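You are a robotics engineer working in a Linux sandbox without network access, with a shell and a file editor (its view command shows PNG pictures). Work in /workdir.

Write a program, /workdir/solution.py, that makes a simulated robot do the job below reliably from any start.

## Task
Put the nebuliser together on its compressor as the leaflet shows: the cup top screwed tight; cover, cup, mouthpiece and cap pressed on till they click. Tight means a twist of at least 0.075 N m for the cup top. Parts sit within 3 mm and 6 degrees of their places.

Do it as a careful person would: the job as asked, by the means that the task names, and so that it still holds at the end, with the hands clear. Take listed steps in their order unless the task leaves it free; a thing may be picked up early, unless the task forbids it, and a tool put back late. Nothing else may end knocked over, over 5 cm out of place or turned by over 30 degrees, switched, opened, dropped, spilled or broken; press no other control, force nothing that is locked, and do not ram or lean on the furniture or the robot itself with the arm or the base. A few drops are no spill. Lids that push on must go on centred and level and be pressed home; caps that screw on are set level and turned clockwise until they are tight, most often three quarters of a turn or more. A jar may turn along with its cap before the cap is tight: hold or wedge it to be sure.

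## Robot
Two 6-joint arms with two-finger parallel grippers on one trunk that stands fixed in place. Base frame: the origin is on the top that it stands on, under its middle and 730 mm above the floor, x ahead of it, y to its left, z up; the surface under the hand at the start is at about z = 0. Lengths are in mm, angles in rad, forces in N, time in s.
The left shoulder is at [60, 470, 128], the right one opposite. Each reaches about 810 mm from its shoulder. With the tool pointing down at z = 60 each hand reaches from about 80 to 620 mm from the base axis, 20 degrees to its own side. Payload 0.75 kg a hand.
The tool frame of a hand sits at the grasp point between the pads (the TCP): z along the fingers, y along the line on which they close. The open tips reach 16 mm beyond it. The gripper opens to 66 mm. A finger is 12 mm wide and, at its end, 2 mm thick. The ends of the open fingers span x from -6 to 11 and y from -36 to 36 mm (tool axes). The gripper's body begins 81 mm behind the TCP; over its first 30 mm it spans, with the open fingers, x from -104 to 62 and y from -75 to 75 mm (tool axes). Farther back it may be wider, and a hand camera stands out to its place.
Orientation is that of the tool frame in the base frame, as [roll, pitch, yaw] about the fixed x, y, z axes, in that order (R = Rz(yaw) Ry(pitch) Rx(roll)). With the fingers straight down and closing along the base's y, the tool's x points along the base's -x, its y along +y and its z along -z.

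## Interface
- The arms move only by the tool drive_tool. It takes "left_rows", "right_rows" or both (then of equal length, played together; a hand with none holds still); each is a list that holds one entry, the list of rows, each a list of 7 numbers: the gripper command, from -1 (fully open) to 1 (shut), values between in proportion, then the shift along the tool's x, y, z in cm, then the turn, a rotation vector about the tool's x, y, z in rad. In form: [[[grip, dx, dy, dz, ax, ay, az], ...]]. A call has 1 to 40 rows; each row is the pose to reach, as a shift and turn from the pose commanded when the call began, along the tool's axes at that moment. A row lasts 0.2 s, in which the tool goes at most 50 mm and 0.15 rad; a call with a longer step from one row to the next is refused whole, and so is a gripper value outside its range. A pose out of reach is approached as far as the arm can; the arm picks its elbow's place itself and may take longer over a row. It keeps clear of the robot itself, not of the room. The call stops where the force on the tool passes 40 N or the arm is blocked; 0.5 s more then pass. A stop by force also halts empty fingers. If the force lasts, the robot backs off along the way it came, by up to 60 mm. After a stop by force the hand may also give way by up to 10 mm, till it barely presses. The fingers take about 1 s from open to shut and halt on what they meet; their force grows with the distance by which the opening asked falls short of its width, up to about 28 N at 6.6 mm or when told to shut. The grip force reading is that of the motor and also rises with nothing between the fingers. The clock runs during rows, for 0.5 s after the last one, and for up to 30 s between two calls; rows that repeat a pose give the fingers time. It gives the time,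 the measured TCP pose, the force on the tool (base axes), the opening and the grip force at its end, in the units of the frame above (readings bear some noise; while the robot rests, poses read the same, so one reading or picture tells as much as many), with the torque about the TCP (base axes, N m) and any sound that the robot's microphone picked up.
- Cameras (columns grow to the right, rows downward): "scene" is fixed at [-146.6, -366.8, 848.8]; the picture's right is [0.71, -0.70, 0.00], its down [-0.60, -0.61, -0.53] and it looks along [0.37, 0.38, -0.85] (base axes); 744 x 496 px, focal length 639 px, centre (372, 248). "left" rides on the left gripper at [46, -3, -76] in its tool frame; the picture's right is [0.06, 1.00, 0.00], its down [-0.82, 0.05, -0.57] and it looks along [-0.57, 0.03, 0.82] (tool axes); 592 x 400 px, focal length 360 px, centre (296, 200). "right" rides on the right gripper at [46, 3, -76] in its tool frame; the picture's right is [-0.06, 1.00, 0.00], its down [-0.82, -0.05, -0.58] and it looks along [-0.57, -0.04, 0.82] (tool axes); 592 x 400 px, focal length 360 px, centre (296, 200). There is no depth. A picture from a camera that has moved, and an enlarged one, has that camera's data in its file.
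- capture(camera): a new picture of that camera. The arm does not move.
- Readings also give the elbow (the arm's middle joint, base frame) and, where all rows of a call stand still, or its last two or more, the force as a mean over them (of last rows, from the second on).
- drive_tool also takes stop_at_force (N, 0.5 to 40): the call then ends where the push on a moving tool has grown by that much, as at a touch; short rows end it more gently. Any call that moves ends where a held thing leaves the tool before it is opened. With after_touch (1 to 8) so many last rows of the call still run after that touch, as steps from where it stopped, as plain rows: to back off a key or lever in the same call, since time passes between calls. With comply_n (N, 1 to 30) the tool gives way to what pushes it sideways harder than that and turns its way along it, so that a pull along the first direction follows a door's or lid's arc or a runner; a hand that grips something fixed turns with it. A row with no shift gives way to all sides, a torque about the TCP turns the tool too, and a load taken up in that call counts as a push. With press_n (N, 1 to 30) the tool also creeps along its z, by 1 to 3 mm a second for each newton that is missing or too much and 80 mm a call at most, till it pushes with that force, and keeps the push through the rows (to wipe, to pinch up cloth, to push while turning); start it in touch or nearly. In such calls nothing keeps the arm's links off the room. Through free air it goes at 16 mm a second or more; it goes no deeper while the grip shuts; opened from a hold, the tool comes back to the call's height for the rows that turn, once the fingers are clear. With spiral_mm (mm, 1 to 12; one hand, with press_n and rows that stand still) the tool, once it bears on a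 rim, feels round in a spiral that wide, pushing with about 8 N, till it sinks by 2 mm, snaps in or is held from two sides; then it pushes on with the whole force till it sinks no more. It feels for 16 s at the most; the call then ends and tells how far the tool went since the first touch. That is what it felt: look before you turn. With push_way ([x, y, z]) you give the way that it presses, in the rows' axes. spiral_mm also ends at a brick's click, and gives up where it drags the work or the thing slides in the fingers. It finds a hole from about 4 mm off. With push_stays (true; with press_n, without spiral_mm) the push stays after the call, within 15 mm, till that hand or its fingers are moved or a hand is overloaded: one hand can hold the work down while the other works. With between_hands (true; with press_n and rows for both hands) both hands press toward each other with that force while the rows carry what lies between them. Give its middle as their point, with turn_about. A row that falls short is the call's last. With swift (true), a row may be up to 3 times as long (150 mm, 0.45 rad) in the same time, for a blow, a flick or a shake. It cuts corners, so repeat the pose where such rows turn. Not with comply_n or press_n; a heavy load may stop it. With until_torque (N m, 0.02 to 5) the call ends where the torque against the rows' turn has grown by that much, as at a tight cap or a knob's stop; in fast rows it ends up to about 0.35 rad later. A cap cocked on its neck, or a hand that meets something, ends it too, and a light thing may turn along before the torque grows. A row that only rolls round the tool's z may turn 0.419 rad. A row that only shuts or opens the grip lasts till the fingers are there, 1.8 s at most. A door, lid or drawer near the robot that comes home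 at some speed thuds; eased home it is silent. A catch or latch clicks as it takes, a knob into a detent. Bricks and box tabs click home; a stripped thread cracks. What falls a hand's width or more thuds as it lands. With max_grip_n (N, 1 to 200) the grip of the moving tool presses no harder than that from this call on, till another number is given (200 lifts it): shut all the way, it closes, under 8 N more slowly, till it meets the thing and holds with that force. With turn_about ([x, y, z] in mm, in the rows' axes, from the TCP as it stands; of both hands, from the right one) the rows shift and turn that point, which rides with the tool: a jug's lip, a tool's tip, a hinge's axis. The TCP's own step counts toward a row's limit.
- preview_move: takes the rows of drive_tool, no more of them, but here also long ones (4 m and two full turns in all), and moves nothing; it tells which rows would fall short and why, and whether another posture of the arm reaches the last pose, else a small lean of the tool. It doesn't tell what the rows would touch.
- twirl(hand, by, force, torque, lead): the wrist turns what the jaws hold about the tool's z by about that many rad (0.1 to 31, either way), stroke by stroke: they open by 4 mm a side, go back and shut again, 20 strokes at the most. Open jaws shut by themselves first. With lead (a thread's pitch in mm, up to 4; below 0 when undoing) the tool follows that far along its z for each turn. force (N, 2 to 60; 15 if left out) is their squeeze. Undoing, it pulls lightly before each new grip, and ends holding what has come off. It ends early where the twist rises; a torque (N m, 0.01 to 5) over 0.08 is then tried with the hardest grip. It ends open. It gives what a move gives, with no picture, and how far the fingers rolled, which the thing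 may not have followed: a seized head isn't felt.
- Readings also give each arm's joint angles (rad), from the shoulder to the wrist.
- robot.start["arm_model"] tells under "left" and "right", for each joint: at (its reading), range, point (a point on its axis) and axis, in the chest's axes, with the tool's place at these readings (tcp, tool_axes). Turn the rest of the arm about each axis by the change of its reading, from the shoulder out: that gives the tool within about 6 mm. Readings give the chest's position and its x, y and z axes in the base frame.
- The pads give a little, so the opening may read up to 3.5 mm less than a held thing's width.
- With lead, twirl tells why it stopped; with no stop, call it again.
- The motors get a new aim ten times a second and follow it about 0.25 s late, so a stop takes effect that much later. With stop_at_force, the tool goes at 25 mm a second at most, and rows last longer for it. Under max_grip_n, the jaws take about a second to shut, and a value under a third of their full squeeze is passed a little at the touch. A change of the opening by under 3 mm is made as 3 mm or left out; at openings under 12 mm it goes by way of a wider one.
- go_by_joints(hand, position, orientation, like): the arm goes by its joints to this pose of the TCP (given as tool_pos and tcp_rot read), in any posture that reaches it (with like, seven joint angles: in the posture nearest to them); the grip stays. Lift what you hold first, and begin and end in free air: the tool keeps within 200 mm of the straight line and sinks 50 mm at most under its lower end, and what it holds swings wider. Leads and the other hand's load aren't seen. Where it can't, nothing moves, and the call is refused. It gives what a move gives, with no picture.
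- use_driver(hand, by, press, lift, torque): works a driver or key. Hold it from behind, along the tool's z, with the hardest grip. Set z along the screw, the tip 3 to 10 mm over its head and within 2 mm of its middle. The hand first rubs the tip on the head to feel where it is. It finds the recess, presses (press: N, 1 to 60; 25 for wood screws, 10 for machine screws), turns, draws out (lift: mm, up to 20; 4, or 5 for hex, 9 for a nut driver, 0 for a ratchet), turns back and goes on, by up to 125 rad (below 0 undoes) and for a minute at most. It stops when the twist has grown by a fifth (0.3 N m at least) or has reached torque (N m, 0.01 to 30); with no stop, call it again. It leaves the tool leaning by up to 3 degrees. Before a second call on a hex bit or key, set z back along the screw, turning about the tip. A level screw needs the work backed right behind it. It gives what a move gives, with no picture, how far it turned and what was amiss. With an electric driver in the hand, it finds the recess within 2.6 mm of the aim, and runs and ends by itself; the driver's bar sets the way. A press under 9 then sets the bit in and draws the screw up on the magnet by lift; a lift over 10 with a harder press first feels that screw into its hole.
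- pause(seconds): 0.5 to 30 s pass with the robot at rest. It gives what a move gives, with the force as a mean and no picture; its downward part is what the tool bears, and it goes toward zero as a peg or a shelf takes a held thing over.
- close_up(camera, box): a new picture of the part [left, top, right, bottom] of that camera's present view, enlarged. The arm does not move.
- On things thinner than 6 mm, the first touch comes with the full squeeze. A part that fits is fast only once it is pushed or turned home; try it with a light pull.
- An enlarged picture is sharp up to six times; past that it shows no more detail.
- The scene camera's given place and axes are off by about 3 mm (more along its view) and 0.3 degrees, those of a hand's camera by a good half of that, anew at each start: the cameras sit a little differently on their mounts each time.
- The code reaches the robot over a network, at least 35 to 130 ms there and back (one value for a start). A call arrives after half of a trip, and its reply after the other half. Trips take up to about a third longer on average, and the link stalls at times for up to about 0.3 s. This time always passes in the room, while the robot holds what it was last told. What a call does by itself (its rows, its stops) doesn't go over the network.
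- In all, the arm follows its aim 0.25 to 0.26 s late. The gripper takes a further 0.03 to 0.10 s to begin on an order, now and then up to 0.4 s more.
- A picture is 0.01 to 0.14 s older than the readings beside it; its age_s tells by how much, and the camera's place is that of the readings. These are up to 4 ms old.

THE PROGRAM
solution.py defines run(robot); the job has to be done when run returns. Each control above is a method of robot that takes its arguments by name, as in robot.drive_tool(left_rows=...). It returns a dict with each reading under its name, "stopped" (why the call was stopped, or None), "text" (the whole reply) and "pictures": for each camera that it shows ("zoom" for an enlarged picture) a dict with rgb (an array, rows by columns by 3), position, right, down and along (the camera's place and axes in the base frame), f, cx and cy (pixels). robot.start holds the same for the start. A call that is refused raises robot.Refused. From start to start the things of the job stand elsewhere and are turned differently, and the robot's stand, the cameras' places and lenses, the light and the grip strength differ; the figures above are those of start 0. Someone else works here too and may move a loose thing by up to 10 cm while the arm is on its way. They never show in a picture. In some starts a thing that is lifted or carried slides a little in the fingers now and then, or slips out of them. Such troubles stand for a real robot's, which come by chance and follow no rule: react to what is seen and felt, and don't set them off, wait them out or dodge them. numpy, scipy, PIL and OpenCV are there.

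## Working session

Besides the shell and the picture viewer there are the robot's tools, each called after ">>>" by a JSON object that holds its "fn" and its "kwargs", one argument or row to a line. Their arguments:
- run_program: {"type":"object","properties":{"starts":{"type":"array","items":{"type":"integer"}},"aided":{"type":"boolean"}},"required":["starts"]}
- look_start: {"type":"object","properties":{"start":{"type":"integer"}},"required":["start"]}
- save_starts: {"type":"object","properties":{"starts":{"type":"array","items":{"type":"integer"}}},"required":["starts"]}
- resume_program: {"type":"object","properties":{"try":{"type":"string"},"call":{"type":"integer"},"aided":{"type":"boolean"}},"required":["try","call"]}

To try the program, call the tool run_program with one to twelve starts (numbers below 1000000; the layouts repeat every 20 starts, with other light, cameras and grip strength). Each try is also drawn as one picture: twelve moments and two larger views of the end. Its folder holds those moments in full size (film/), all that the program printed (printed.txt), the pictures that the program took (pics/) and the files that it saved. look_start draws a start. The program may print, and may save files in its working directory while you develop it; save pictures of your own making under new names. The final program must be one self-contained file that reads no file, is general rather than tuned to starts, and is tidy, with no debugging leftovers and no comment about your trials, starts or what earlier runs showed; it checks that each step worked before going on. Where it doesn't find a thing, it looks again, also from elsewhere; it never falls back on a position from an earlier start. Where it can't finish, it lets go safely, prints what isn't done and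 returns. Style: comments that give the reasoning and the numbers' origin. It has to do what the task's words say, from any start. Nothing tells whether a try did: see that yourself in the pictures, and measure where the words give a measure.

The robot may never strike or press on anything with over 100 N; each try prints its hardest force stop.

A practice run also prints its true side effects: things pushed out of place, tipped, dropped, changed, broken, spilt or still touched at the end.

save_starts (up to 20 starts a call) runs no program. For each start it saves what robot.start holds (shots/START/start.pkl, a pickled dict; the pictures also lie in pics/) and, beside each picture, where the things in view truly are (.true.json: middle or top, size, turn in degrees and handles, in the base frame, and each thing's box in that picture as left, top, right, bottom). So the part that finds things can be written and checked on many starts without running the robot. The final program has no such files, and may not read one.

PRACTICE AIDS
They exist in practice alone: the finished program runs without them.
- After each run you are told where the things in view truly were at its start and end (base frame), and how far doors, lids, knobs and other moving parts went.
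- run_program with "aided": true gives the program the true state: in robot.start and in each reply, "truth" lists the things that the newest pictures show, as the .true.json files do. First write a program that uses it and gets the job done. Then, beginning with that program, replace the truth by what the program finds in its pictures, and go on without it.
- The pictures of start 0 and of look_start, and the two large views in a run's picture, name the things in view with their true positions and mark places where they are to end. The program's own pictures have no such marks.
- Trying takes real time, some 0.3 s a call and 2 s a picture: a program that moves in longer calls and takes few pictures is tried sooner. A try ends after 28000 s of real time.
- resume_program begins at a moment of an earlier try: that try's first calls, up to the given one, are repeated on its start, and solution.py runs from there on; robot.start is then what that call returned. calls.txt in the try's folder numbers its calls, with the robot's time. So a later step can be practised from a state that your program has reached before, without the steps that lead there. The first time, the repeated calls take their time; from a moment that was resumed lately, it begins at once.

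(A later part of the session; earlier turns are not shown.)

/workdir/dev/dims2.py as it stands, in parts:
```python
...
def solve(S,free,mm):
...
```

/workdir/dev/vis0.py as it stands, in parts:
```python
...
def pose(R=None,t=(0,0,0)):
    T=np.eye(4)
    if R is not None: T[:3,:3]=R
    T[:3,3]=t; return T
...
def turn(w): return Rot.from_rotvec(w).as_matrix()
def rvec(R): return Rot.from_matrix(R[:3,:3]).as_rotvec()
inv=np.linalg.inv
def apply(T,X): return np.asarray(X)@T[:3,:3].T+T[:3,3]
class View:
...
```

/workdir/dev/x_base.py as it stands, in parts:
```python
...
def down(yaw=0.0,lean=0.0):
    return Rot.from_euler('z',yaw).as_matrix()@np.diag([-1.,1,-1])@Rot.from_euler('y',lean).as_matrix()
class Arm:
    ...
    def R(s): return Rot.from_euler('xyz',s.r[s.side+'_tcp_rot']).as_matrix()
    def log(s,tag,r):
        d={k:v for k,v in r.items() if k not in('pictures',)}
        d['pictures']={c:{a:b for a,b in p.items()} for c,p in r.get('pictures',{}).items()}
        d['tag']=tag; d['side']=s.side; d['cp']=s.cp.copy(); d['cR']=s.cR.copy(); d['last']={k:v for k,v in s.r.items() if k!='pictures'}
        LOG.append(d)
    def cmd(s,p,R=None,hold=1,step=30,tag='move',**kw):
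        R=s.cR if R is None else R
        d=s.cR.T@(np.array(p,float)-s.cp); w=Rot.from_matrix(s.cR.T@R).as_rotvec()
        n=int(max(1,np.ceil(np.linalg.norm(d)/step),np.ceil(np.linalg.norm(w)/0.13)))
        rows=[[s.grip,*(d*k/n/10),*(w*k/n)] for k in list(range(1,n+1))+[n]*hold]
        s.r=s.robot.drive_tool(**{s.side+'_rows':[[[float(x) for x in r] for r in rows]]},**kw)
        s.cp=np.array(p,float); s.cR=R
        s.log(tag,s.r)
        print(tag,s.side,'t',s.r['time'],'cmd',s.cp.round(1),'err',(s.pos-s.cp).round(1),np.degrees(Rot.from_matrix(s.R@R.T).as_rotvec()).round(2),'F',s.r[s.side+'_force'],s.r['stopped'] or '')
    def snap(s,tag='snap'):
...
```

```bash
cd /workdir; cat > dev/cal1.py <<'EOF'
import sys,pickle; sys.path.insert(0,'dev')
from vis0 import *
np.set_printoptions(suppress=True,linewidth=170)
AM=pickle.load(open('shots/8/start.pkl','rb'))['arm_model']
C=pickle.load(open('dev/cal004.pkl','rb'))
def fk(m,q):
    T=np.eye(4); ax=[];pt=[]
    for i in(0,1,3,4,5,6):
        a=np.array(m['axis'][i]);p=np.array(m['point'][i])+[0,0,128]; R=turn(a*(q[i]-m['at'][i]))
        ax.append(T[:3,:3]@a);pt.append(apply(T,p)); T=T@pose(R,p-R@p)
    return T@pose(Rot.from_matrix(np.array(m['tool_axes']).T).as_matrix(),np.array(m['tcp'])+[0,0,128]),np.array(ax),np.array(pt)
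for side in('left','right'):
    m=AM[side]; c=[x for x in C if x[0]==side]
    print('fk err',np.array([np.r_[(fk(m,q)[0]-tool)[:3,3],np.degrees(rvec(fk(m,q)[0]@inv(tool)))] for _,q,tool,_,_ in c]).__abs__().max(0).round(2))
    print('mount',c[0][4].round(4)[:3],np.std([x[4][:3,3] for x in c],0))
    for name,sig in dict(joints=[3]*6+[2]*3+[.2]*3+[1]*3+[.01,.01,.3]+[1e-3]*3,tool=[3]*6+[10]*3+[3]*3+[1]*3+[.01,.01,.3]+[1e-3]*3,flex=[3]*6+[10]*3+[3]*3+[1]*3+[.01,.01,.3]+[3]*3,all=[3]*6+[10]*3+[3]*3+[10]*3+[3]*3+[3]*3).items():
        def res(x):
            r=[]
            for _,q,tool,true,mount in c:
                T0,ax,pt=fk(m,q); dq=x[:6].copy()
                tau=np.cross(pt[5]-pt,[0,0,-1]); tau=(tau*ax).sum(1)
                dq[1]+=x[18]*tau[1]/400; dq[2]+=x[19]*tau[2]/300; dq[3:5]+=x[20]*tau[3:5]/100
                T=fk(m,np.array(q)+np.insert(np.radians(dq),2,0))[0]@inv(T0)@tool
                T=pose(turn(np.radians(x[15:18])),x[12:15])@T@pose(turn(np.radians(x[9:12])),x[6:9])
                r.append(np.r_[apply(inv(T),[213,-18,80])-apply(inv(true),[213,-18,80]),np.degrees(rvec(T@inv(true)))])
            return np.array(r)
        o=least_squares(lambda x:np.r_[(res(x)/[.2,.2,.3,.1,.1,.1]).ravel(),x/sig],np.zeros(21))
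        print(side,name,'rms',res(o.x).std(0).round(2),'\n   ',o.x.round(2))
EOF
python3 dev/cal1.py
```

```text
fk err [0.65 0.55 0.78 0.15 0.1  0.09]
mount [[  0.059   -0.8165  -0.5743  47.1056]
 [  0.9983   0.0478   0.0346  -2.0559]
 [ -0.0008  -0.5754   0.8179 -75.3896]] [0.18023004 0.14299904 0.17977622]
left joints rms [0.15 0.11 0.13 0.08 0.07 0.1 ] 
    [-0.63 -0.28 -0.14  1.59  0.59 -4.04  0.65  0.01 -3.87  0.02  0.25  0.02  0.37  1.32 -1.39 -0.    0.   -0.14  0.    0.    0.  ]
left tool rms [0.14 0.11 0.13 0.08 0.06 0.1 ] 
    [-0.63 -0.28 -0.14  1.58  0.59 -1.92  0.65  0.03 -3.98  0.02  0.25  2.15  0.37  1.32 -1.49 -0.    0.   -0.14  0.    0.    0.  ]
left flex rms [0.13 0.11 0.09 0.05 0.05 0.09] 
    [-0.64 -0.57 -0.52  1.54  0.78 -2.2   0.61  0.08 -1.25  0.05  0.33  1.87  0.3   0.63 -0.11 -0.    0.   -0.16  0.13  0.33  0.56]
left all rms [0.13 0.1  0.11 0.05 0.05 0.09] 
    [-0.48 -0.31 -0.64  1.39  0.77 -2.1   0.59  0.06 -1.22  0.03  0.32  1.97  0.7  -0.01  2.3  -0.26  0.1  -0.03  0.13  0.43  0.54]
fk err [0.34 0.59 0.53 0.13 0.1  0.14]
mount [[ -0.0602  -0.8169  -0.5737  44.9787]
 [  0.9982  -0.0497  -0.034    2.3107]
 [ -0.0008  -0.5747   0.8184 -75.6451]] [0.12893415 0.199285   0.12387539]
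right joints rms [0.14 0.17 0.27 0.08 0.07 0.08] 
    [-1.02 -0.01  0.05  1.11  2.08  0.06 -0.99  1.67  1.02  0.21  0.11  0.    0.7  -0.44 -0.42 -0.   -0.    0.46  0.    0.    0.  ]
right tool rms [0.14 0.17 0.27 0.09 0.07 0.08] 
    [-1.02 -0.01  0.05  1.11  2.08 -0.4  -1.02  1.67  1.05  0.22  0.11  0.46  0.69 -0.43 -0.39 -0.   -0.    0.45  0.    0.    0.  ]
right flex rms [0.15 0.16 0.26 0.08 0.04 0.08] 
    [-1.05 -0.3   0.23  1.11  2.16 -0.65 -1.03  1.66  2.49  0.22  0.16  0.72  0.68  0.08  0.25 -0.   -0.    0.5   0.14 -0.14  0.34]
right all rms [0.14 0.16 0.23 0.06 0.05 0.08] 
    [-0.86 -0.91  0.24  1.27  2.06 -0.42 -1.02  1.93  1.93  0.16  0.1   0.75  2.37 -3.29 -6.53 -0.88  0.13  0.57 -0.02 -0.13  0.16]
```

```bash
cd /workdir; cat > dev/fr1.py <<'EOF'
import sys,pickle; sys.path.insert(0,'dev')
from vis0 import *
np.set_printoptions(suppress=True,linewidth=170)
AM=pickle.load(open('shots/8/start.pkl','rb'))['arm_model']
exec(open('dev/cal1.py').read().split('def fk')[1].split('for side')[0].join(['def fk','']))
LOG=pickle.load(open('runs/004_start8/log.pkl','rb'))
prev=None
for d in LOG:
    if d['tag'] not in('move','step') or d['side']!='left': continue
    s=d['side']; q=np.array(d[s+'_joint angles']); T,ax,pt=fk(AM[s],q)
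    tool=pose(Rot.from_euler('xyz',d[s+'_tcp_rot']).as_matrix(),d[s+'_tool_pos'])
    J=np.r_[np.cross(ax,T[:3,3]-pt).T,ax.T]
    e=np.linalg.solve(J,np.r_[d['cp']-tool[:3,3],rvec(d['cR']@tool[:3,:3].T)])
    q=np.delete(q,2)
    if prev is not None: print(d['tag'][0],(1000*(q-prev)).round().astype(int),'lag',(e*1000).round(1))
    prev=q
EOF
python3 dev/fr1.py | tr -s ' ' | head -48; python3 - <<'EOF'
import pickle,numpy as np,cv2,sys
sys.path.insert(0,'/workdir/dev')
from vis0 import *
for s in range(10):
    d=pickle.load(open(f'/workdir/shots/{s}/start.pkl','rb')); o=[]
    for h in('left','right'):
        v=View(d['pictures'][h]); tool=pose(Rot.from_euler('xyz',d[h+'_tcp_rot']).as_matrix(),d[h+'_tool_pos']); m=inv(tool)@v.pose
        o+=[m[:3,3].round(1),np.degrees(Rot.from_matrix(m[:3,:3]).as_euler('xyz')).round(1)]
    print(s,*o)
W=[]
for s in range(12):
    W.append(cv2.resize(cv2.imread(f'/workdir/shots/{s}/pics/000_left.png')[105:175,120:470],None,fx=2,fy=2,interpolation=cv2.INTER_CUBIC))
W=np.hstack([np.vstack(W[:6]),np.vstack(W[6:])]); cv2.imwrite('/workdir/pics/m.png',(255*(W/255.)**.6).astype('u1'))
EOF
```

```text
m [ 396 630 -778 -105 -79 365] lag [ -0.3 -13.8 14.6 -0.8 -15.8 2.7]
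m [ 133 -124 389 -307 -328 25] lag [ -1.9 -28. -0.2 1.9 -6.8 6.9]
m [-122 173 -475 133 560 -918] lag [ -1.8 -16.5 13.3 3.6 -13.7 -5.8]
m [ 52 -331 723 -133 -649 -18] lag [ 2.6 -31.3 10.7 1.5 -13.2 4.6]
m [ -38 312 -690 -106 639 -782] lag [ -4. 7.9 -28.5 -2.4 9.7 -5.3]
m [ -46 -316 697 101 -639 -3] lag [ -2.7 -35.5 15.2 6.4 -16.8 2.7]
m [ 53 293 -655 -293 447 -922] lag [ -0.2 -14.3 11.8 -1.6 -14.9 1.4]
m [-128 -152 437 289 -372 -17] lag [ -1.7 -32.6 5.6 7.7 -10.3 -5.7]
m [ 98 124 -346 288 107 3291] lag [ -2.4 -37.7 10.6 2.9 -14.8 -0.1]
m [ 119 91 -66 -276 64 58] lag [ -1.8 10. -31.3 -2.9 9.7 4.2]
m [ -25 -171 338 -3 -143 -716] lag [ -4.2 -32. 6.2 0.7 -9.4 -3.6]
s [ 0 0 0 0 0 -1] lag [ -5.3 -31. 4.3 0.7 -8.7 -4.7]
s [-1 0 0 0 0 -2] lag [ -5.6 -29.3 0.9 0.7 -6.9 -5. ]
s [-4 0 0 0 0 -4] lag [ -3.9 -28.4 -0.1 0.9 -6.8 -3.3]
s [-2 0 0 0 0 0] lag [ -5.3 -27.6 -1.4 0.9 -6.3 -4.7]
s [-5 0 0 0 0 -7] lag [ -2.9 -25. -6.4 1.2 -3.9 -2.3]
s [-3 0 -5 0 4 -3] lag [ -3.8 -22.2 -6.1 0.6 -4.1 -3.3]
s [-6 0 0 0 0 -4] lag [ -3.3 -20.7 -7. 0.8 -4.7 -2.8]
s [-17 0 -21 0 8 -17] lag [-3.7 -7.8 -8.1 0.4 -5.3 -5.3]
s [0 0 0 0 0 0] lag [-1.8 -9.1 -6. 0.4 -6.2 -3.3]
s [0 0 0 0 0 0] lag [ -0.1 -10.2 -4.1 0.5 -6.9 -1.6]
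s [2 0 0 0 0 2] lag [ -0.7 -11.2 -3.7 0.5 -6.3 0. ]
s [1 0 0 0 0 1] lag [ -0.8 -12.7 -0.2 0.4 -8.3 -0.1]
s [4 0 0 0 0 2] lag [ 0.4 -14.9 3.6 0.4 -9.9 1.1]
s [3 0 0 0 0 5] lag [ -0. -17.1 7.8 1.3 -11.6 0.7]
s [ 4 0 11 0 -5 4] lag [ 0.2 -20.3 1.6 1.2 -6.4 -0.1]
s [23 -2 17 0 -7 21] lag [ -2.5 -30.9 2.8 1.1 -8.2 -0.8]
s [ 0 -1 9 0 -5 0] lag [ -4. -32.1 2.5 1.1 -6.6 -2.3]
s [ 0 -6 7 0 -2 0] lag [ -4.2 -31.5 2.6 1.1 -7.4 -2.4]
s [ 0 -3 5 0 -2 0] lag [ -4.7 -34. 6.8 1.3 -10. -2.9]
s [ 0 -7 11 0 -3 0] lag [ -4.6 -29. 0.2 0.8 -6.5 -3.8]
s [-2 -7 14 0 -9 0] lag [ -4. -31.1 1.7 0.9 -5.8 -3.3]
s [ 0 -11 15 0 -5 0] lag [ -4.6 -30.2 -0.7 0.8 -4.3 -3.8]
s [-2 -7 9 0 -2 -2] lag [ -4.8 -32.3 5.6 0.9 -8.5 -4.1]
s [ -3 -40 68 0 -28 -3] lag [ -5.6 -32.3 5.6 0.5 -6.6 -4.9]
s [0 0 0 0 0 0] lag [ -4.6 -28.6 -0.8 0.6 -3.9 -3.9]
s [ 0 0 -3 0 2 0] lag [ -3.8 -23.7 -6.1 0.4 -2.6 -3.1]
s [0 0 0 0 0 0] lag [ -3.3 -19.7 -12.6 0.4 -0. -2.6]
s [ 0 0 -7 0 3 0] lag [ -3.7 -15.8 -11.5 1.3 -0.7 -4.1]
s [ 0 0 -14 0 7 0] lag [-2.4 -8. -9.3 1.8 -3.5 -1.8]
s [ 0 2 -13 0 4 0] lag [ -0.8 -1. -12.6 -0.3 -2.5 -0.2]
s [ 0 9 -14 0 3 0] lag [ 0.1 -2.1 -14. -0.3 0. 0.7]
s [ 5 40 -64 0 27 5] lag [ -0.1 2.7 -22. -0.4 3.2 0.5]
s [ 0 3 -11 0 7 0] lag [ -1.5 -1.3 -13.4 1.6 -1. -0.8]
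s [0 0 0 0 1 0] lag [ -0.8 -0.4 -18.2 -0.4 2.5 -0.2]
s [ 0 4 -10 0 6 0] lag [ -1.2 -2.2 -12.9 1.1 1.4 -0.5]
s [ 0 0 -2 0 1 0] lag [ -0.6 -1.9 -14.7 1.1 2.9 0.1]
s [ 0 0 -10 0 11 0] lag [ -0.5 -2.8 -11.5 -0.4 -1.8 0.1]
0 [ 47.2  -2.1 -75.7] [-35.1   0.1  86.6] [ 45.6   1.7 -75.2] [-35.2   0.1  93.5]
1 [ 47.1  -2.1 -75.9] [-35.   -0.   86.5] [ 45.5   2.  -75.5] [-35.1  -0.   93.4]
2 [ 47.5  -2.3 -75.6] [-35.2  -0.   86.7] [ 45.4   1.9 -75.6] [-35.1   0.   93.6]
3 [ 47.4  -2.3 -75.6] [-35.1  -0.   86.4] [ 45.2   1.8 -75.6] [-35.1  -0.   93.4]
4 [ 47.1  -2.2 -75.9] [-35.    0.   86.6] [ 45.5   1.5 -75.1] [-35.1   0.1  93.5]
5 [ 46.8  -2.  -75.8] [-35.    0.   86.6] [ 45.1   1.8 -75.3] [-35.1  -0.   93.4]
6 [ 47.   -2.  -75.7] [-35.    0.   86.7] [ 45.5   1.7 -75.4] [-35.    0.   93.5]
7 [ 47.2  -1.9 -75.8] [-35.1   0.   86.5] [ 45.7   1.8 -75.4] [-35.1  -0.   93.4]
8 [ 46.9  -2.3 -75.5] [-35.    0.   86.6] [ 45.2   1.7 -75.5] [-35.1   0.1  93.5]
9 [ 47.2  -2.1 -75.7] [-35.1   0.1  86.5] [ 45.    2.  -75.6] [-35.    0.   93.4]
```

View /workdir/pics/m.png

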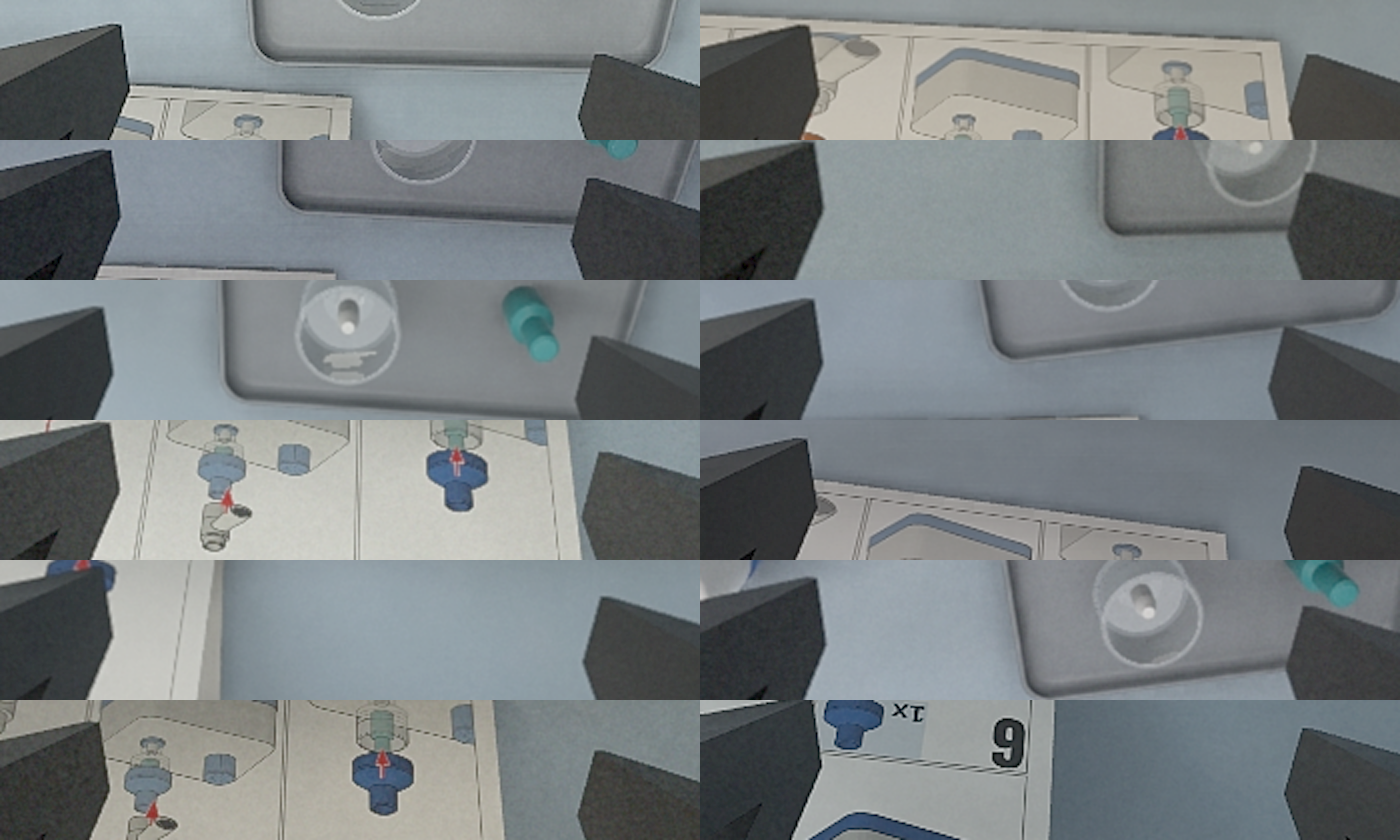

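```bash
cd /workdir
python3 - <<'EOF'
import json,numpy as np
for s in range(20):
    T={}
    for c in ['scene','left','right']:
        for t in json.load(open(f'/workdir/shots/{s}/pics/000_{c}.true.json'))['things']: T[t['name']]=t
    c=T['nebuliser compressor']; y=np.radians(c['yaw']); R=np.array([[np.cos(y),-np.sin(y)],[np.sin(y),np.cos(y)]])
    so=c['centre'][:2]+R@[-45,5]; ou=c['centre'][:2]+R@[40,0]
    dl=lambda p:int(np.hypot(p[0]-60,p[1]-470)); dr=lambda p:int(np.hypot(p[0]-60,p[1]+470))
    az=lambda p,sg:np.degrees(np.arctan2(p[1]-470*sg,p[0]-60))
    w=lambda a:int((a+180)%360-180)
    m=T['mouthpiece']; l=T['nebuliser leaflet']
    print(s,'sock L',dl(so),'R',dr(so),'| out L',dl(ou),'R',dr(ou),'| L parts',[dl(T[n]['centre']) for n in('air filter','filter cover','nebuliser cup','baffle')],'R',[dr(T[n]['centre']) for n in('cup top','mouthpiece')],'spout rel pick',w(m['yaw']-90-az(m['centre'],-1)),'place',w(c['yaw']-90-az(ou,-1)),'out x',int(ou[0]),'leaf',l['centre'][0]-96)
EOF
cat > dev/x_kin.py <<'EOF'
def pose(R=None,t=(0,0,0)):
    T=np.eye(4)
    if R is not None: T[:3,:3]=R
    T[:3,3]=t; return T
def turn(w): return Rot.from_rotvec(w).as_matrix()
def rvec(R): return Rot.from_matrix(R[:3,:3]).as_rotvec()
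def fk(m,q):
    T=np.eye(4); ax=[];pt=[]
    for k,i in enumerate((0,1,3,4,5,6)):
        a=np.array(m['axis'][i]);p=np.array(m['point'][i])+[0,0,128]; R=turn(a*(q[k]-m['at'][i]))
        ax.append(T[:3,:3]@a);pt.append(T[:3,:3]@p+T[:3,3]); T=T@pose(R,p-R@p)
    T=T@pose(Rot.from_matrix(np.array(m['tool_axes']).T).as_matrix(),np.array(m['tcp'])+[0,0,128]); ax=np.array(ax)
    return T,np.r_[np.cross(ax,T[:3,3]-np.array(pt)).T,ax.T]
def ik(m,G,q):
    q=np.array(q,float)
    for _ in range(60):
        T,J=fk(m,q); d=np.linalg.solve(J,np.r_[(G-T)[:3,3],rvec(G[:3,:3]@T[:3,:3].T)]); q+=d/max(1,abs(d).max()/.2)
        if abs(d).max()<1e-7: break
    return q
EOF
cat dev/x_base.py dev/x_kin.py | sed 's/^        print(tag/        if tag=="move": print(tag/' > solution.py; cat >> solution.py <<'EOF'
def run(robot):
    L=Arm(robot,'left'); L.log('start',robot.start); m=robot.start['arm_model']['left']
    for r,z,lean in((300,120,0.0),(520,220,-0.5),(620,200,-0.5)):
        az=np.radians(-72 if r>400 else -40)
        L.cmd([L.cp[0],L.cp[1],250])
        L.cmd([60+r*np.cos(az),470+r*np.sin(az),z],down(az,lean))
        q0=ik(m,pose(L.cR,L.cp),np.delete(L.r['left_joint angles'],2))
        for k in list(range(1,15))+list(range(13,-15,-1))+list(range(-13,10)):
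            T=fk(m,q0+k*np.array([.7,-2.5,2.5,1,1,1])/1000)[0]
            L.cmd(T[:3,3],T[:3,:3],hold=0,tag=f'j{r}')
        p=L.cp.copy()
        for k in range(1,25): L.cmd(p-[0,0,k*1.5],hold=0,tag=f'd{r}')
    for d in LOG: d['pictures']={}
    pickle.dump(LOG,open('log.pkl','wb'))
EOF
```

```text
0 sock L 482 R 479 | out L 518 R 493 | L parts [373, 302, 421, 364] R [346, 254] spout rel pick 112 place -162 out x 246 leaf 422.0
1 sock L 629 R 468 | out L 591 R 427 | L parts [408, 344, 466, 414] R [359, 272] spout rel pick 141 place 26 out x 254 leaf 483.0
2 sock L 524 R 495 | out L 609 R 441 | L parts [393, 329, 451, 399] R [359, 275] spout rel pick 145 place 147 out x 290 leaf 518.0
3 sock L 456 R 517 | out L 516 R 437 | L parts [301, 222, 334, 270] R [330, 236] spout rel pick 121 place 71 out x 141 leaf 341.0
4 sock L 515 R 469 | out L 581 R 384 | L parts [334, 269, 389, 339] R [315, 230] spout rel pick 143 place 84 out x 170 leaf 371.0
5 sock L 536 R 433 | out L 454 R 516 | L parts [316, 242, 360, 301] R [291, 202] spout rel pick 97 place -75 out x 181 leaf 376.0
6 sock L 579 R 413 | out L 543 R 408 | L parts [347, 272, 387, 326] R [324, 241] spout rel pick 147 place 0 out x 134 leaf 400.0
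7 sock L 564 R 510 | out L 642 R 441 | L parts [381, 316, 438, 386] R [385, 309] spout rel pick 153 place 132 out x 324 leaf 514.0
8 sock L 493 R 517 | out L 534 R 440 | L parts [351, 279, 398, 340] R [374, 291] spout rel pick 145 place 66 out x 187 leaf 449.0
9 sock L 531 R 453 | out L 613 R 374 | L parts [341, 271, 390, 334] R [319, 237] spout rel pick 147 place 116 out x 207 leaf 423.0
10 sock L 578 R 539 | out L 659 R 483 | L parts [394, 325, 445, 389] R [375, 295] spout rel pick 148 place 146 out x 379 leaf 507.0
11 sock L 444 R 515 | out L 527 R 431 | L parts [311, 228, 329, 258] R [274, 184] spout rel pick 96 place 104 out x 156 leaf 290.0
12 sock L 457 R 538 | out L 523 R 454 | L parts [287, 209, 323, 261] R [334, 246] spout rel pick 138 place 88 out x 192 leaf 369.0
13 sock L 497 R 458 | out L 581 R 388 | L parts [321, 255, 376, 325] R [313, 245] spout rel pick 164 place 131 out x 177 leaf 421.0
14 sock L 584 R 488 | out L 500 R 544 | L parts [352, 284, 403, 349] R [375, 295] spout rel pick 150 place -41 out x 287 leaf 446.0
15 sock L 519 R 532 | out L 536 R 460 | L parts [341, 279, 400, 352] R [377, 309] spout rel pick 164 place 58 out x 225 leaf 463.0
16 sock L 505 R 535 | out L 590 R 494 | L parts [347, 287, 409, 363] R [379, 297] spout rel pick 147 place 159 out x 329 leaf 454.0
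17 sock L 542 R 424 | out L 545 R 472 | L parts [368, 287, 393, 324] R [332, 259] spout rel pick 159 place -137 out x 255 leaf 426.0
18 sock L 567 R 512 | out L 634 R 432 | L parts [388, 338, 459, 420] R [378, 296] spout rel pick 149 place 115 out x 306 leaf 513.0
19 sock L 586 R 407 | out L 618 R 445 | L parts [426, 357, 476, 419] R [366, 285] spout rel pick 148 place -145 out x 304 leaf 464.0
```

>>> {"fn": "run_program", "kwargs": {
  "starts": [7,18]
}}

```text
start 7: the program ran to its end; ended at 234 s after 273 calls; force stops 1, the hardest at 40 N; side effects: none; picture: runs/006_start7/film.png
truly, at the start (base frame, mm): nebuliser compressor middle [320.0, -76.0, 49.0], turned -84.0 degrees; air filter middle [295.0, 170.0, 15.0], turned -85.0 degrees; baffle middle [387.0, 264.0, 29.0], turned -85.0 degrees; filter cover middle [292.0, 254.0, 18.0], turned -85.0 degrees; nebuliser cup middle [392.0, 184.0, 32.0], turned -85.0 degrees; cup top middle [403.0, -294.0, 27.0], turned -98.0 degrees; mouthpiece middle [353.0, -371.0, 29.0], turned -98.0 degrees; valve cap middle [301.0, -271.0, 12.0], turned -93.0 degrees; filter tray middle [343.0, 216.0, 7.0], turned -85.0 degrees; nebuliser leaflet middle [610.0, 33.0, 133.0], turned -83.0 degrees; mouthpiece tray middle [350.0, -327.0, 7.0], turned -98.0 degrees
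truly, at the end (base frame, mm): nebuliser compressor middle [320.0, -76.0, 49.0], turned -84.0 degrees; air filter middle [295.0, 170.0, 15.0], turned -85.0 degrees; baffle middle [387.0, 264.0, 29.0], turned -85.0 degrees; filter cover middle [292.0, 254.0, 18.0], turned -85.0 degrees; nebuliser cup middle [392.0, 184.0, 32.0], turned -85.0 degrees; cup top middle [403.0, -294.0, 27.0], turned -98.0 degrees; mouthpiece middle [353.0, -371.0, 29.0], turned -98.0 degrees; valve cap middle [301.0, -271.0, 12.0], turned -93.0 degrees; filter tray middle [343.0, 216.0, 7.0], turned -85.0 degrees; mouthpiece tray middle [350.0, -327.0, 7.0], turned -98.0 degrees; nebuliser leaflet middle [610.0, 33.0, 133.0], turned -83.0 degrees
move left t 1.0 cmd [338.7  96.1 250. ] err [-0.3  1.  -2.3] [ 0.89  0.51 -0.21] F [-9.5, 11.7, -8.0] 
move left t 3.4 cmd [289.8 277.2 120. ] err [-0.   0.8 -1.1] [ 0.77  0.77 -0.08] F [6.9, -6.4, 1.7] 
move left t 80.0 cmd [280.9 280.1 250. ] err [-0.6  1.9 -6. ] [ 1.01  0.79 -0.26] F [1.2, -0.8, -5.9] 
move left t 83.1 cmd [220.7 -24.5 220. ] err [25.7 18.3  1.1] [0.33 1.96 6.71] F [-3.6, 30.1, -3.9] 
move left t 159.0 cmd [213.7 -18.5 250. ] err [ -1.6   7.4 -24. ] [3.96 1.49 0.62] F [-7.9, 25.3, -21.3] 
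move left t 160.1 cmd [ 251.6 -119.7  200. ] err [-20.   88.9  24.6] [2.87 2.8  4.17] F [4.1, -11.8, 6.1] stopped in row 3 (left hand): the force on the tool passed its limit at 40 N (the readings are from after the stop) (hand on the other arm); the commanded pose is now the measured one

start 18: the program ran to its end; ended at 228 s after 273 calls; force stops 0; side effects: none; picture: runs/006_start18/film.png
truly, at the start (base frame, mm): nebuliser compressor middle [313.0, -75.0, 49.0], turned -99.0 degrees; air filter middle [313.0, 175.0, 15.0], turned -95.0 degrees; baffle middle [420.0, 252.0, 29.0], turned -95.0 degrees; filter cover middle [324.0, 258.0, 18.0], turned -95.0 degrees; nebuliser cup middle [411.0, 173.0, 32.0], turned -95.0 degrees; cup top middle [371.0, -255.0, 27.0], turned -94.0 degrees; mouthpiece middle [325.0, -336.0, 29.0], turned -94.0 degrees; valve cap middle [268.0, -239.0, 12.0], turned -90.0 degrees; filter tray middle [368.0, 212.0, 7.0], turned -95.0 degrees; mouthpiece tray middle [320.0, -291.0, 7.0], turned -94.0 degrees; nebuliser leaflet middle [609.0, -12.0, 133.0], turned -87.0 degrees
truly, at the end (base frame, mm): nebuliser compressor middle [313.0, -75.0, 49.0], turned -99.0 degrees; air filter middle [313.0, 175.0, 15.0], turned -95.0 degrees; baffle middle [420.0, 252.0, 29.0], turned -95.0 degrees; filter cover middle [324.0, 258.0, 18.0], turned -95.0 degrees; nebuliser cup middle [411.0, 173.0, 32.0], turned -95.0 degrees; cup top middle [371.0, -255.0, 27.0], turned -94.0 degrees; mouthpiece middle [325.0, -336.0, 29.0], turned -94.0 degrees; valve cap middle [268.0, -239.0, 12.0], turned -90.0 degrees; mouthpiece tray middle [320.0, -291.0, 7.0], turned -94.0 degrees; filter tray middle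 [368.0, 212.0, 7.0], turned -95.0 degrees; nebuliser leaflet middle [609.0, -12.0, 133.0], turned -87.0 degrees
move left t 1.1 cmd [327.3 131.  250. ] err [-0.4  0.5 -3.9] [ 1.01  0.68 -0.33] F [-5.6, 7.1, -6.1] 
move left t 3.3 cmd [289.8 277.2 120. ] err [-0.1 -0.2 -2.2] [ 0.84  0.86 -0.2 ] F [8.9, -6.9, -0.2] 
move left t 77.7 cmd [280.9 280.1 250. ] err [-1.   2.2 -5.8] [ 0.94  1.15 -0.31] F [-0.1, -0.1, -5.8] 
move left t 80.7 cmd [220.7 -24.5 220. ] err [-2.7  3.8 -5.1] [ 1.45  0.55 -0.04] F [-3.0, 12.0, -2.8] 
move left t 154.3 cmd [213.7 -18.5 250. ] err [ -1.6   0.6 -16.7] [ 2.33  0.42 -0.58] F [-0.1, -1.3, -6.5] 
move left t 155.7 cmd [ 251.6 -119.7  200. ] err [-10.8  24.4  21.7] [-0.49 -0.34 -0.99] F [-7.2, 28.9, 0.2]
```

```bash
cd /workdir; python3 -c "import matplotlib" ; cat > dev/fr2.py <<'EOF'
import sys,pickle,cv2
exec(open('dev/x_base.py').read()); exec(open('dev/x_kin.py').read())
np.set_printoptions(suppress=True,linewidth=170)
im=np.full((900,1500,3),255,np.uint8)
for row,(s,tag) in enumerate([(7,'300'),(18,'300'),(18,'520')]):
    L=pickle.load(open(f'runs/006_start{s}/log.pkl','rb')); m=L[0]['arm_model']['left']
    Q=[];C=[];TA=[]
    for d in L:
        if d['tag']!='j'+tag: continue
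        q=np.delete(d['left_joint angles'],2); Q.append(q); C.append(ik(m,pose(d['cR'],d['cp']),q))
        TA.append(fk(m,q)[1].T@np.r_[np.array(d['left_force'])/1000,d['left_wrist_torque']])
    Q=np.array(Q)*1000;C=np.array(C)*1000;TA=np.array(TA)
    print(s,tag,'q',Q[0],'\n band',np.ptp(C-Q,axis=0).round(1),'K',[round(np.polyfit((C-Q)[:,j]/1000,TA[:,j],1)[0]) for j in range(6)],'tau',TA.min(0).round(2),TA.max(0).round(2))
    for j in range(6):
        k=100/np.ptp(C[:,j])*2; pts=np.c_[125+250*j+(C[:,j]-C[:,j].mean())*k,150+300*row-(Q[:,j]-Q[:,j].mean())*k].astype(np.int32)
        cv2.polylines(im,[pts],False,(200,0,0)); [cv2.circle(im,tuple(p),2,(0,0,0),-1) for p in pts]
    E=np.array([np.array(d['left_tool_pos'])-d['cp'] for d in L if d['tag']=='d'+tag]); print(E.T.round(1))
cv2.imwrite('pics/m.png',im)
EOF
python3 dev/fr2.py | tr -s ' '
```

```text
7 300 q [ 696. -113. 2075. -2. 1201. -3.] 
 band [ 9.1 20.5 17. 11. 15. 14. ] K [-18, 36, -469, -19, -329, -5] tau [-0.43 -0.44 -3.56 -0.4 -2.42 -0.1 ] [0.36 0.78 3.3 0.21 2.02 0.07]
[[ 1.1 0.3 0.4 -0. -0.1 0.5 0.2 -0. -0.2 -0.4 -0.6 -0. -0.1 -0.4 -0.6 0.4 0.3 0.2 -0.1 -0.3 -0.3 -0.4 -0.4 -0.5]
 [ 1.3 1.9 1.7 1.5 1.8 1.3 1.2 1.6 1.7 1.7 1.9 1.6 1.6 1.5 1.7 0.8 0.8 0.9 1. 1.2 1.4 1.4 1.4 1.5]
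 [ 0.4 1.4 1.8 1.6 1.8 3.1 3.4 3.3 3.5 3.6 3.1 3.4 2.9 3.7 4.3 4.1 3.8 4.1 3.8 4.1 3.4 3.9 3.5 4.2]]
18 300 q [ 700. -112. 2075. -2. 1199. -2.] 
 band [ 6.3 21. 20. 15. 11. 10. ] K [-20, 45, -455, -32, -509, -15] tau [-0.52 -0.38 -3.8 -0.32 -2.46 -0.13] [0.37 1.01 3.58 0.35 2.17 0.1 ]
[[ 0.8 0.8 0.2 0.4 0.6 0.7 0.4 0.7 0.1 0.2 0.4 0.4 0.6 0.8 0.5 -0. 0.2 -0.2 0.2 0.4 0.6 0.4 0.5 0.1]
 [ 1.5 1.5 1.8 1.7 1.6 1.3 1.7 1.5 1.9 2. 1.7 1.8 1.4 1.6 1.6 2.1 1.8 2.1 1.8 1.7 1.6 1.7 1.5 2.1]
 [-1.1 -0.5 -0.4 0.5 1.8 2. 1.8 3. 3.3 3. 4.1 3.3 3.8 4. 3.8 4. 3.5 3.3 3. 3.8 3.6 3.6 3.6 3.4]]
18 520 q [1260. 225. 1393. -2. 1051. 2.] 
 band [10.3 34.5 27. 13. 15. 13. ] K [-41, 12, -398, -24, -187, -8] tau [-0.57 -1.52 -4.45 -0.35 -3.38 -0.08] [0.64 1.98 4.51 0.23 2.82 0.09]
[[ 0.5 0.5 0.4 -0.6 -0.5 -0.4 -0.4 -0.4 -0.5 -0.5 -0.5 -0.8 -0.9 -0.9 -1. -1.1 -1.2 -1.5 -1.3 -1.3 -1.1 -1.5 -1.6 -1.8]
 [ 0.3 0.3 0.6 0.1 0.3 0.6 0.5 0.4 0.6 0.4 0.6 1. 0.7 1.3 1. 1.1 0.9 1.6 1.1 1.7 1.3 0.9 1.4 1.2]
 [-11.9 -11.4 -11.7 -11.3 -11.6 -11.1 -11. -11.3 -10.8 -10.2 -10.5 -10.6 -9.5 -10.3 -9.5 -9.4 -8.4 -8.9 -7.4 -8.2 -6.8 -7. -6.7 -6.2]]Traceback (most recent call last):
  File "<string>", line 1, in <module>
    import matplotlib
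ModuleNotFoundError: No module named 'matplotlib'
```

View /workdir/pics/m.png

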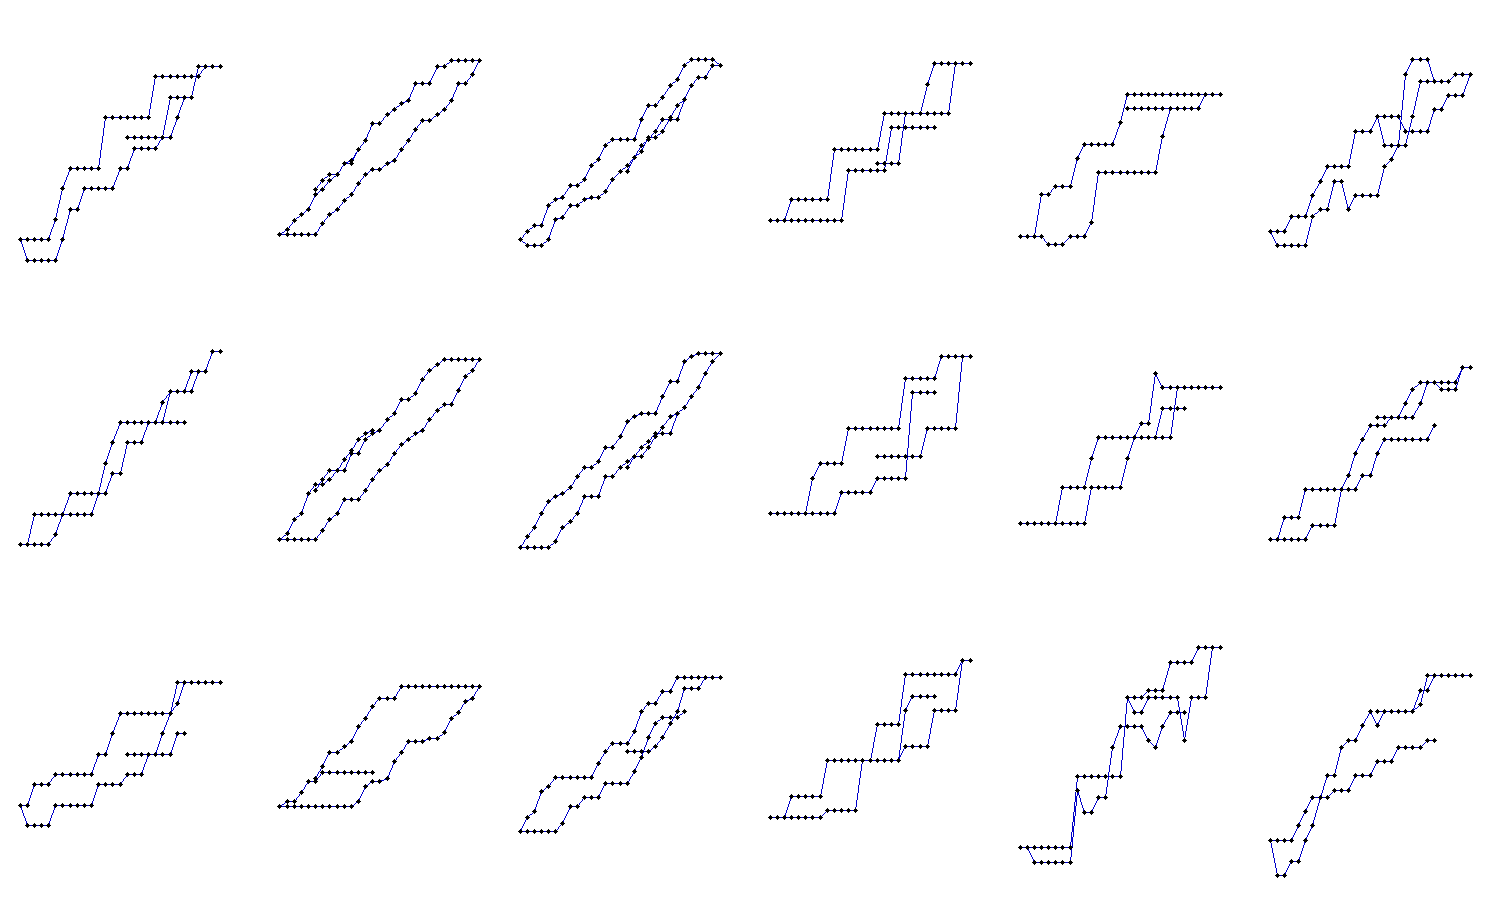

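```bash
cd /workdir; cat > dev/fr3.py <<'EOF'
import sys,pickle,cv2
exec(open('dev/x_base.py').read()); exec(open('dev/x_kin.py').read())
np.set_printoptions(suppress=True,linewidth=250)
for row,(s,tag) in enumerate([(7,'j300'),(18,'j520'),(7,'d300'),(18,'d520')]):
    L=pickle.load(open(f'runs/006_start{s}/log.pkl','rb')); m=L[0]['arm_model']['left']
    Q=np.array([np.delete(d['left_joint angles'],2) for d in L if d['tag']==tag])
    for r in np.diff(Q*1000,axis=0).round().astype(int).T: print(''.join('%3s'%(x or '.') for x in r[:50]))
    print()
EOF
python3 dev/fr3.py
```

```text
  .  .  .  .  .  .  2  2  .  3  .  .  .  .  . -1  .  .  .  .  .  . -4  .  .  .  .  .  . -5  .  .  .  . -2 -3 -2  .  .  .  . -2  .  .  .  .  2  3  .  2
 -6 -3 -5  . -4 -2 -3 -2 -5 -2 -2 -3 -2  .  .  .  .  .  4  3  2  3  2  4  3  2  .  2  1  4  3  4  3  .  2  2  3  6  .  3  5  .  .  .  . -2  . -6  .  .
  5  2  5  .  2  5  4  2  5  3  .  4  .  2  .  .  . -2 -5 -2 -4 -3  . -5 -7  .  .  . -2 -5 -2 -5 -2  . -4 -1 -2 -7  . -2 -3 -2  .  .  2  7  1  4  .  2
  .  .  .  7  .  .  .  .  .  .  7  .  .  .  .  .  .  . -3 -4  .  .  .  .  . -5  .  .  .  .  .  . -7  .  .  .  .  . -3  .  .  .  .  .  .  .  .  .  .  .
  .  .  .  .  .  .  .  .  .  .  2  .  .  .  .  .  .  .  .  .  .  .  .  .  .  . -4 -3  .  .  .  . -2 -4  .  . -1  . -6  .  .  .  .  . -1  .  .  1  .  .
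  .  .  . -2  .  .  .  3  .  2  .  .  3  .  . -1  .  .  3  .  . -2-10  .  .  4 -2  .  . -5  .  .  . -2 -2 -3  .  . -2  .  . -2  .  .  .  .  4  1  .  4

  .  .  .  .  2  2  1  2  .  .  .  .  .  .  .  .  .  .  . -3  .  .  .  .  .  .  . -2 -2  . -2  .  .  .  .  . -1  .  . -2  . -2  .  .  .  2  .  .  .  .
  .  .  .  .  .  .  . -3  . -4 -3  . -2  .  .  .  .  .  .  .  .  .  .  2  5  2  .  1  6  3  4  .  .  1  .  2  5  2  4  1  4  .  .  .  .  .  .  .  .  .
  .  .  .  2  3  5  4  8  .  .  4  .  .  .  .  .  .  .  . -5  . -4  . -3 -7 -4  .  . -3 -4 -5  .  .  .  .  . -3 -2 -7 -2 -5  .  .  .  .  .  3  6  .  3
  .  .  .  2  .  .  .  5  .  .  .  7  .  . -2  .  .  .  .  .  .  . -7  .  .  . -5  .  .  .  .  .  . -5  .  .  .  . -3  .  .  .  .  .  .  .  .  .  1  .
 -2  .  2  .  .  .  . -6  6  .  .  7  .  .  .  . -2  .  .  . -4  .  . -1  .  .-11  .  .  .  .  .  .-10  .  .  .  .  .  .  .  . -2  .  .  .  .  . 10 -3
  .  .  .  .  .  3  .  2  .  .  .  .  .  .  .  .  .  .  . -4 -1  .  .  .  . -2  2 -2 -2  . -1 -4  . -3  . -2 -2 -2  .  .  . -5  .  2  .  3  2  4  .  1

  .  .  1  .  .  .  .  .  .  .  .  .  2  .  .  .  .  .  .  .  .  .  .
  .  .  .  .  .  .  2  .  2  3  4  1  2  .  5  4  2  3  .  2  2  3  2
  1  4  7  3  2  4  5  3  4  5  .  5  2  2  .  3  4  3  4  5  2  5  2
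  .  .  .  .  .  .  .  .  .  .  .  .  .  2  .  .  .  .  .  .  .  .  .
  . -7 -7 -5 -7 -6 -7 -5 -3 -7 -4 -9 -3 -4 -5 -7 -3 -7 -4 -8 -4 -7 -3
  .  1  .  .  .  .  .  .  .  .  .  2  .  .  .  .  .  .  .  .  .  .  .

  .  2  1  .  .  .  .  .  .  .  .  .  .  .  .  .  .  .  .  .  .  .  .
  .  .  .  .  .  .  .  .  .  .  .  .  .  .  .  .  .  .  .  .  .  .  .
  5  5  4  5  3  6  5  5  2  7  5  2  7  3  6  1  6  1  7  2  5  5  4
  .  .  .  .  .  .  .  .  .  .  .  .  . -2  .  .  .  .  .  .  .  .  .
 -5 -4 -7 -5 -3 -4 -7 -5 -3 -7 -2 -5 -7 -4 -7 -3 -4 -3 -6 -3 -7 -5 -4
  .  .  2  .  .  .  .  .  .  .  .  .  .  .  .  .  .  .  .  .  .  .  .
```

```bash
cd /workdir; cat dev/x_base.py dev/x_kin.py | sed 's/^        print(tag/        if tag=="xmove": print(tag/' > solution.py; cat >> solution.py <<'EOF'
def run(robot):
    L=Arm(robot,'left'); R=Arm(robot,'right'); L.log('start',robot.start); m=robot.start['arm_model']['left']
    R.cmd([300,-400,250])
    r,z,lean=540,170,-0.5; az=np.radians(-68)
    L.cmd([60+r*np.cos(az),470+r*np.sin(az),z+40],down(az,lean)); L.cmd(L.cp-[0,0,40])
    er=np.array([np.cos(az),np.sin(az),0]); et=np.cross([0,0,1],er); ez=np.array([0,0,1.]); B=np.array([er,et,ez]); p0=L.cp.copy()
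    def path(ps,tag):
        rows=[[-1.,*map(float,L.cR.T@(p-L.cp)/10),0,0,0] for p in ps]
        L.r=robot.drive_tool(left_rows=[rows]); L.cp=ps[-1]; L.log(tag,L.r)
        return np.r_[B@(L.pos-L.cp),B@rvec(L.R@L.cR.T)*1000]
    def show(n,E):
        print(n); E=np.array(E)
        for r in E.T[:5]: print('  ',' '.join('%.1f'%x for x in r),' sd %.2f'%r.std())
    show('repeat t',[path([p0-6*et,p0-6*et,p0],'a') for k in range(8)])
    show('sweep t',[path([p0+k*.3*et+a*et for a in(-6,-6,0)],'b') for k in range(16)])
    show('dither t',[path([p0+k*.3*et+a*et for a in(-4,3.3,-2.6,2,-1.4,.8,0)],'c') for k in range(16)])
    show('plain t',[path([p0+k*.3*et],'d') for k in range(16,32)])
    show('sweep r',[path([p0+k*.3*er+a*(er-ez) for a in(-12,-12,0)],'e') for k in range(16)])
    show('dither r',[path([p0+k*.3*er+a*er for a in(-8,7,-6,5,-4,3,-2,1,0)],'f') for k in range(16)])
    show('updown r',[path([p0+k*.3*er+a*ez for a in(15,15,0)],'g') for k in range(16)])
    show('still',[path([L.cp],'h') for k in range(6)])
    for d in LOG: d['pictures']={}
    pickle.dump(LOG,open('log.pkl','wb'))
EOF
```

```text
(no output)
```

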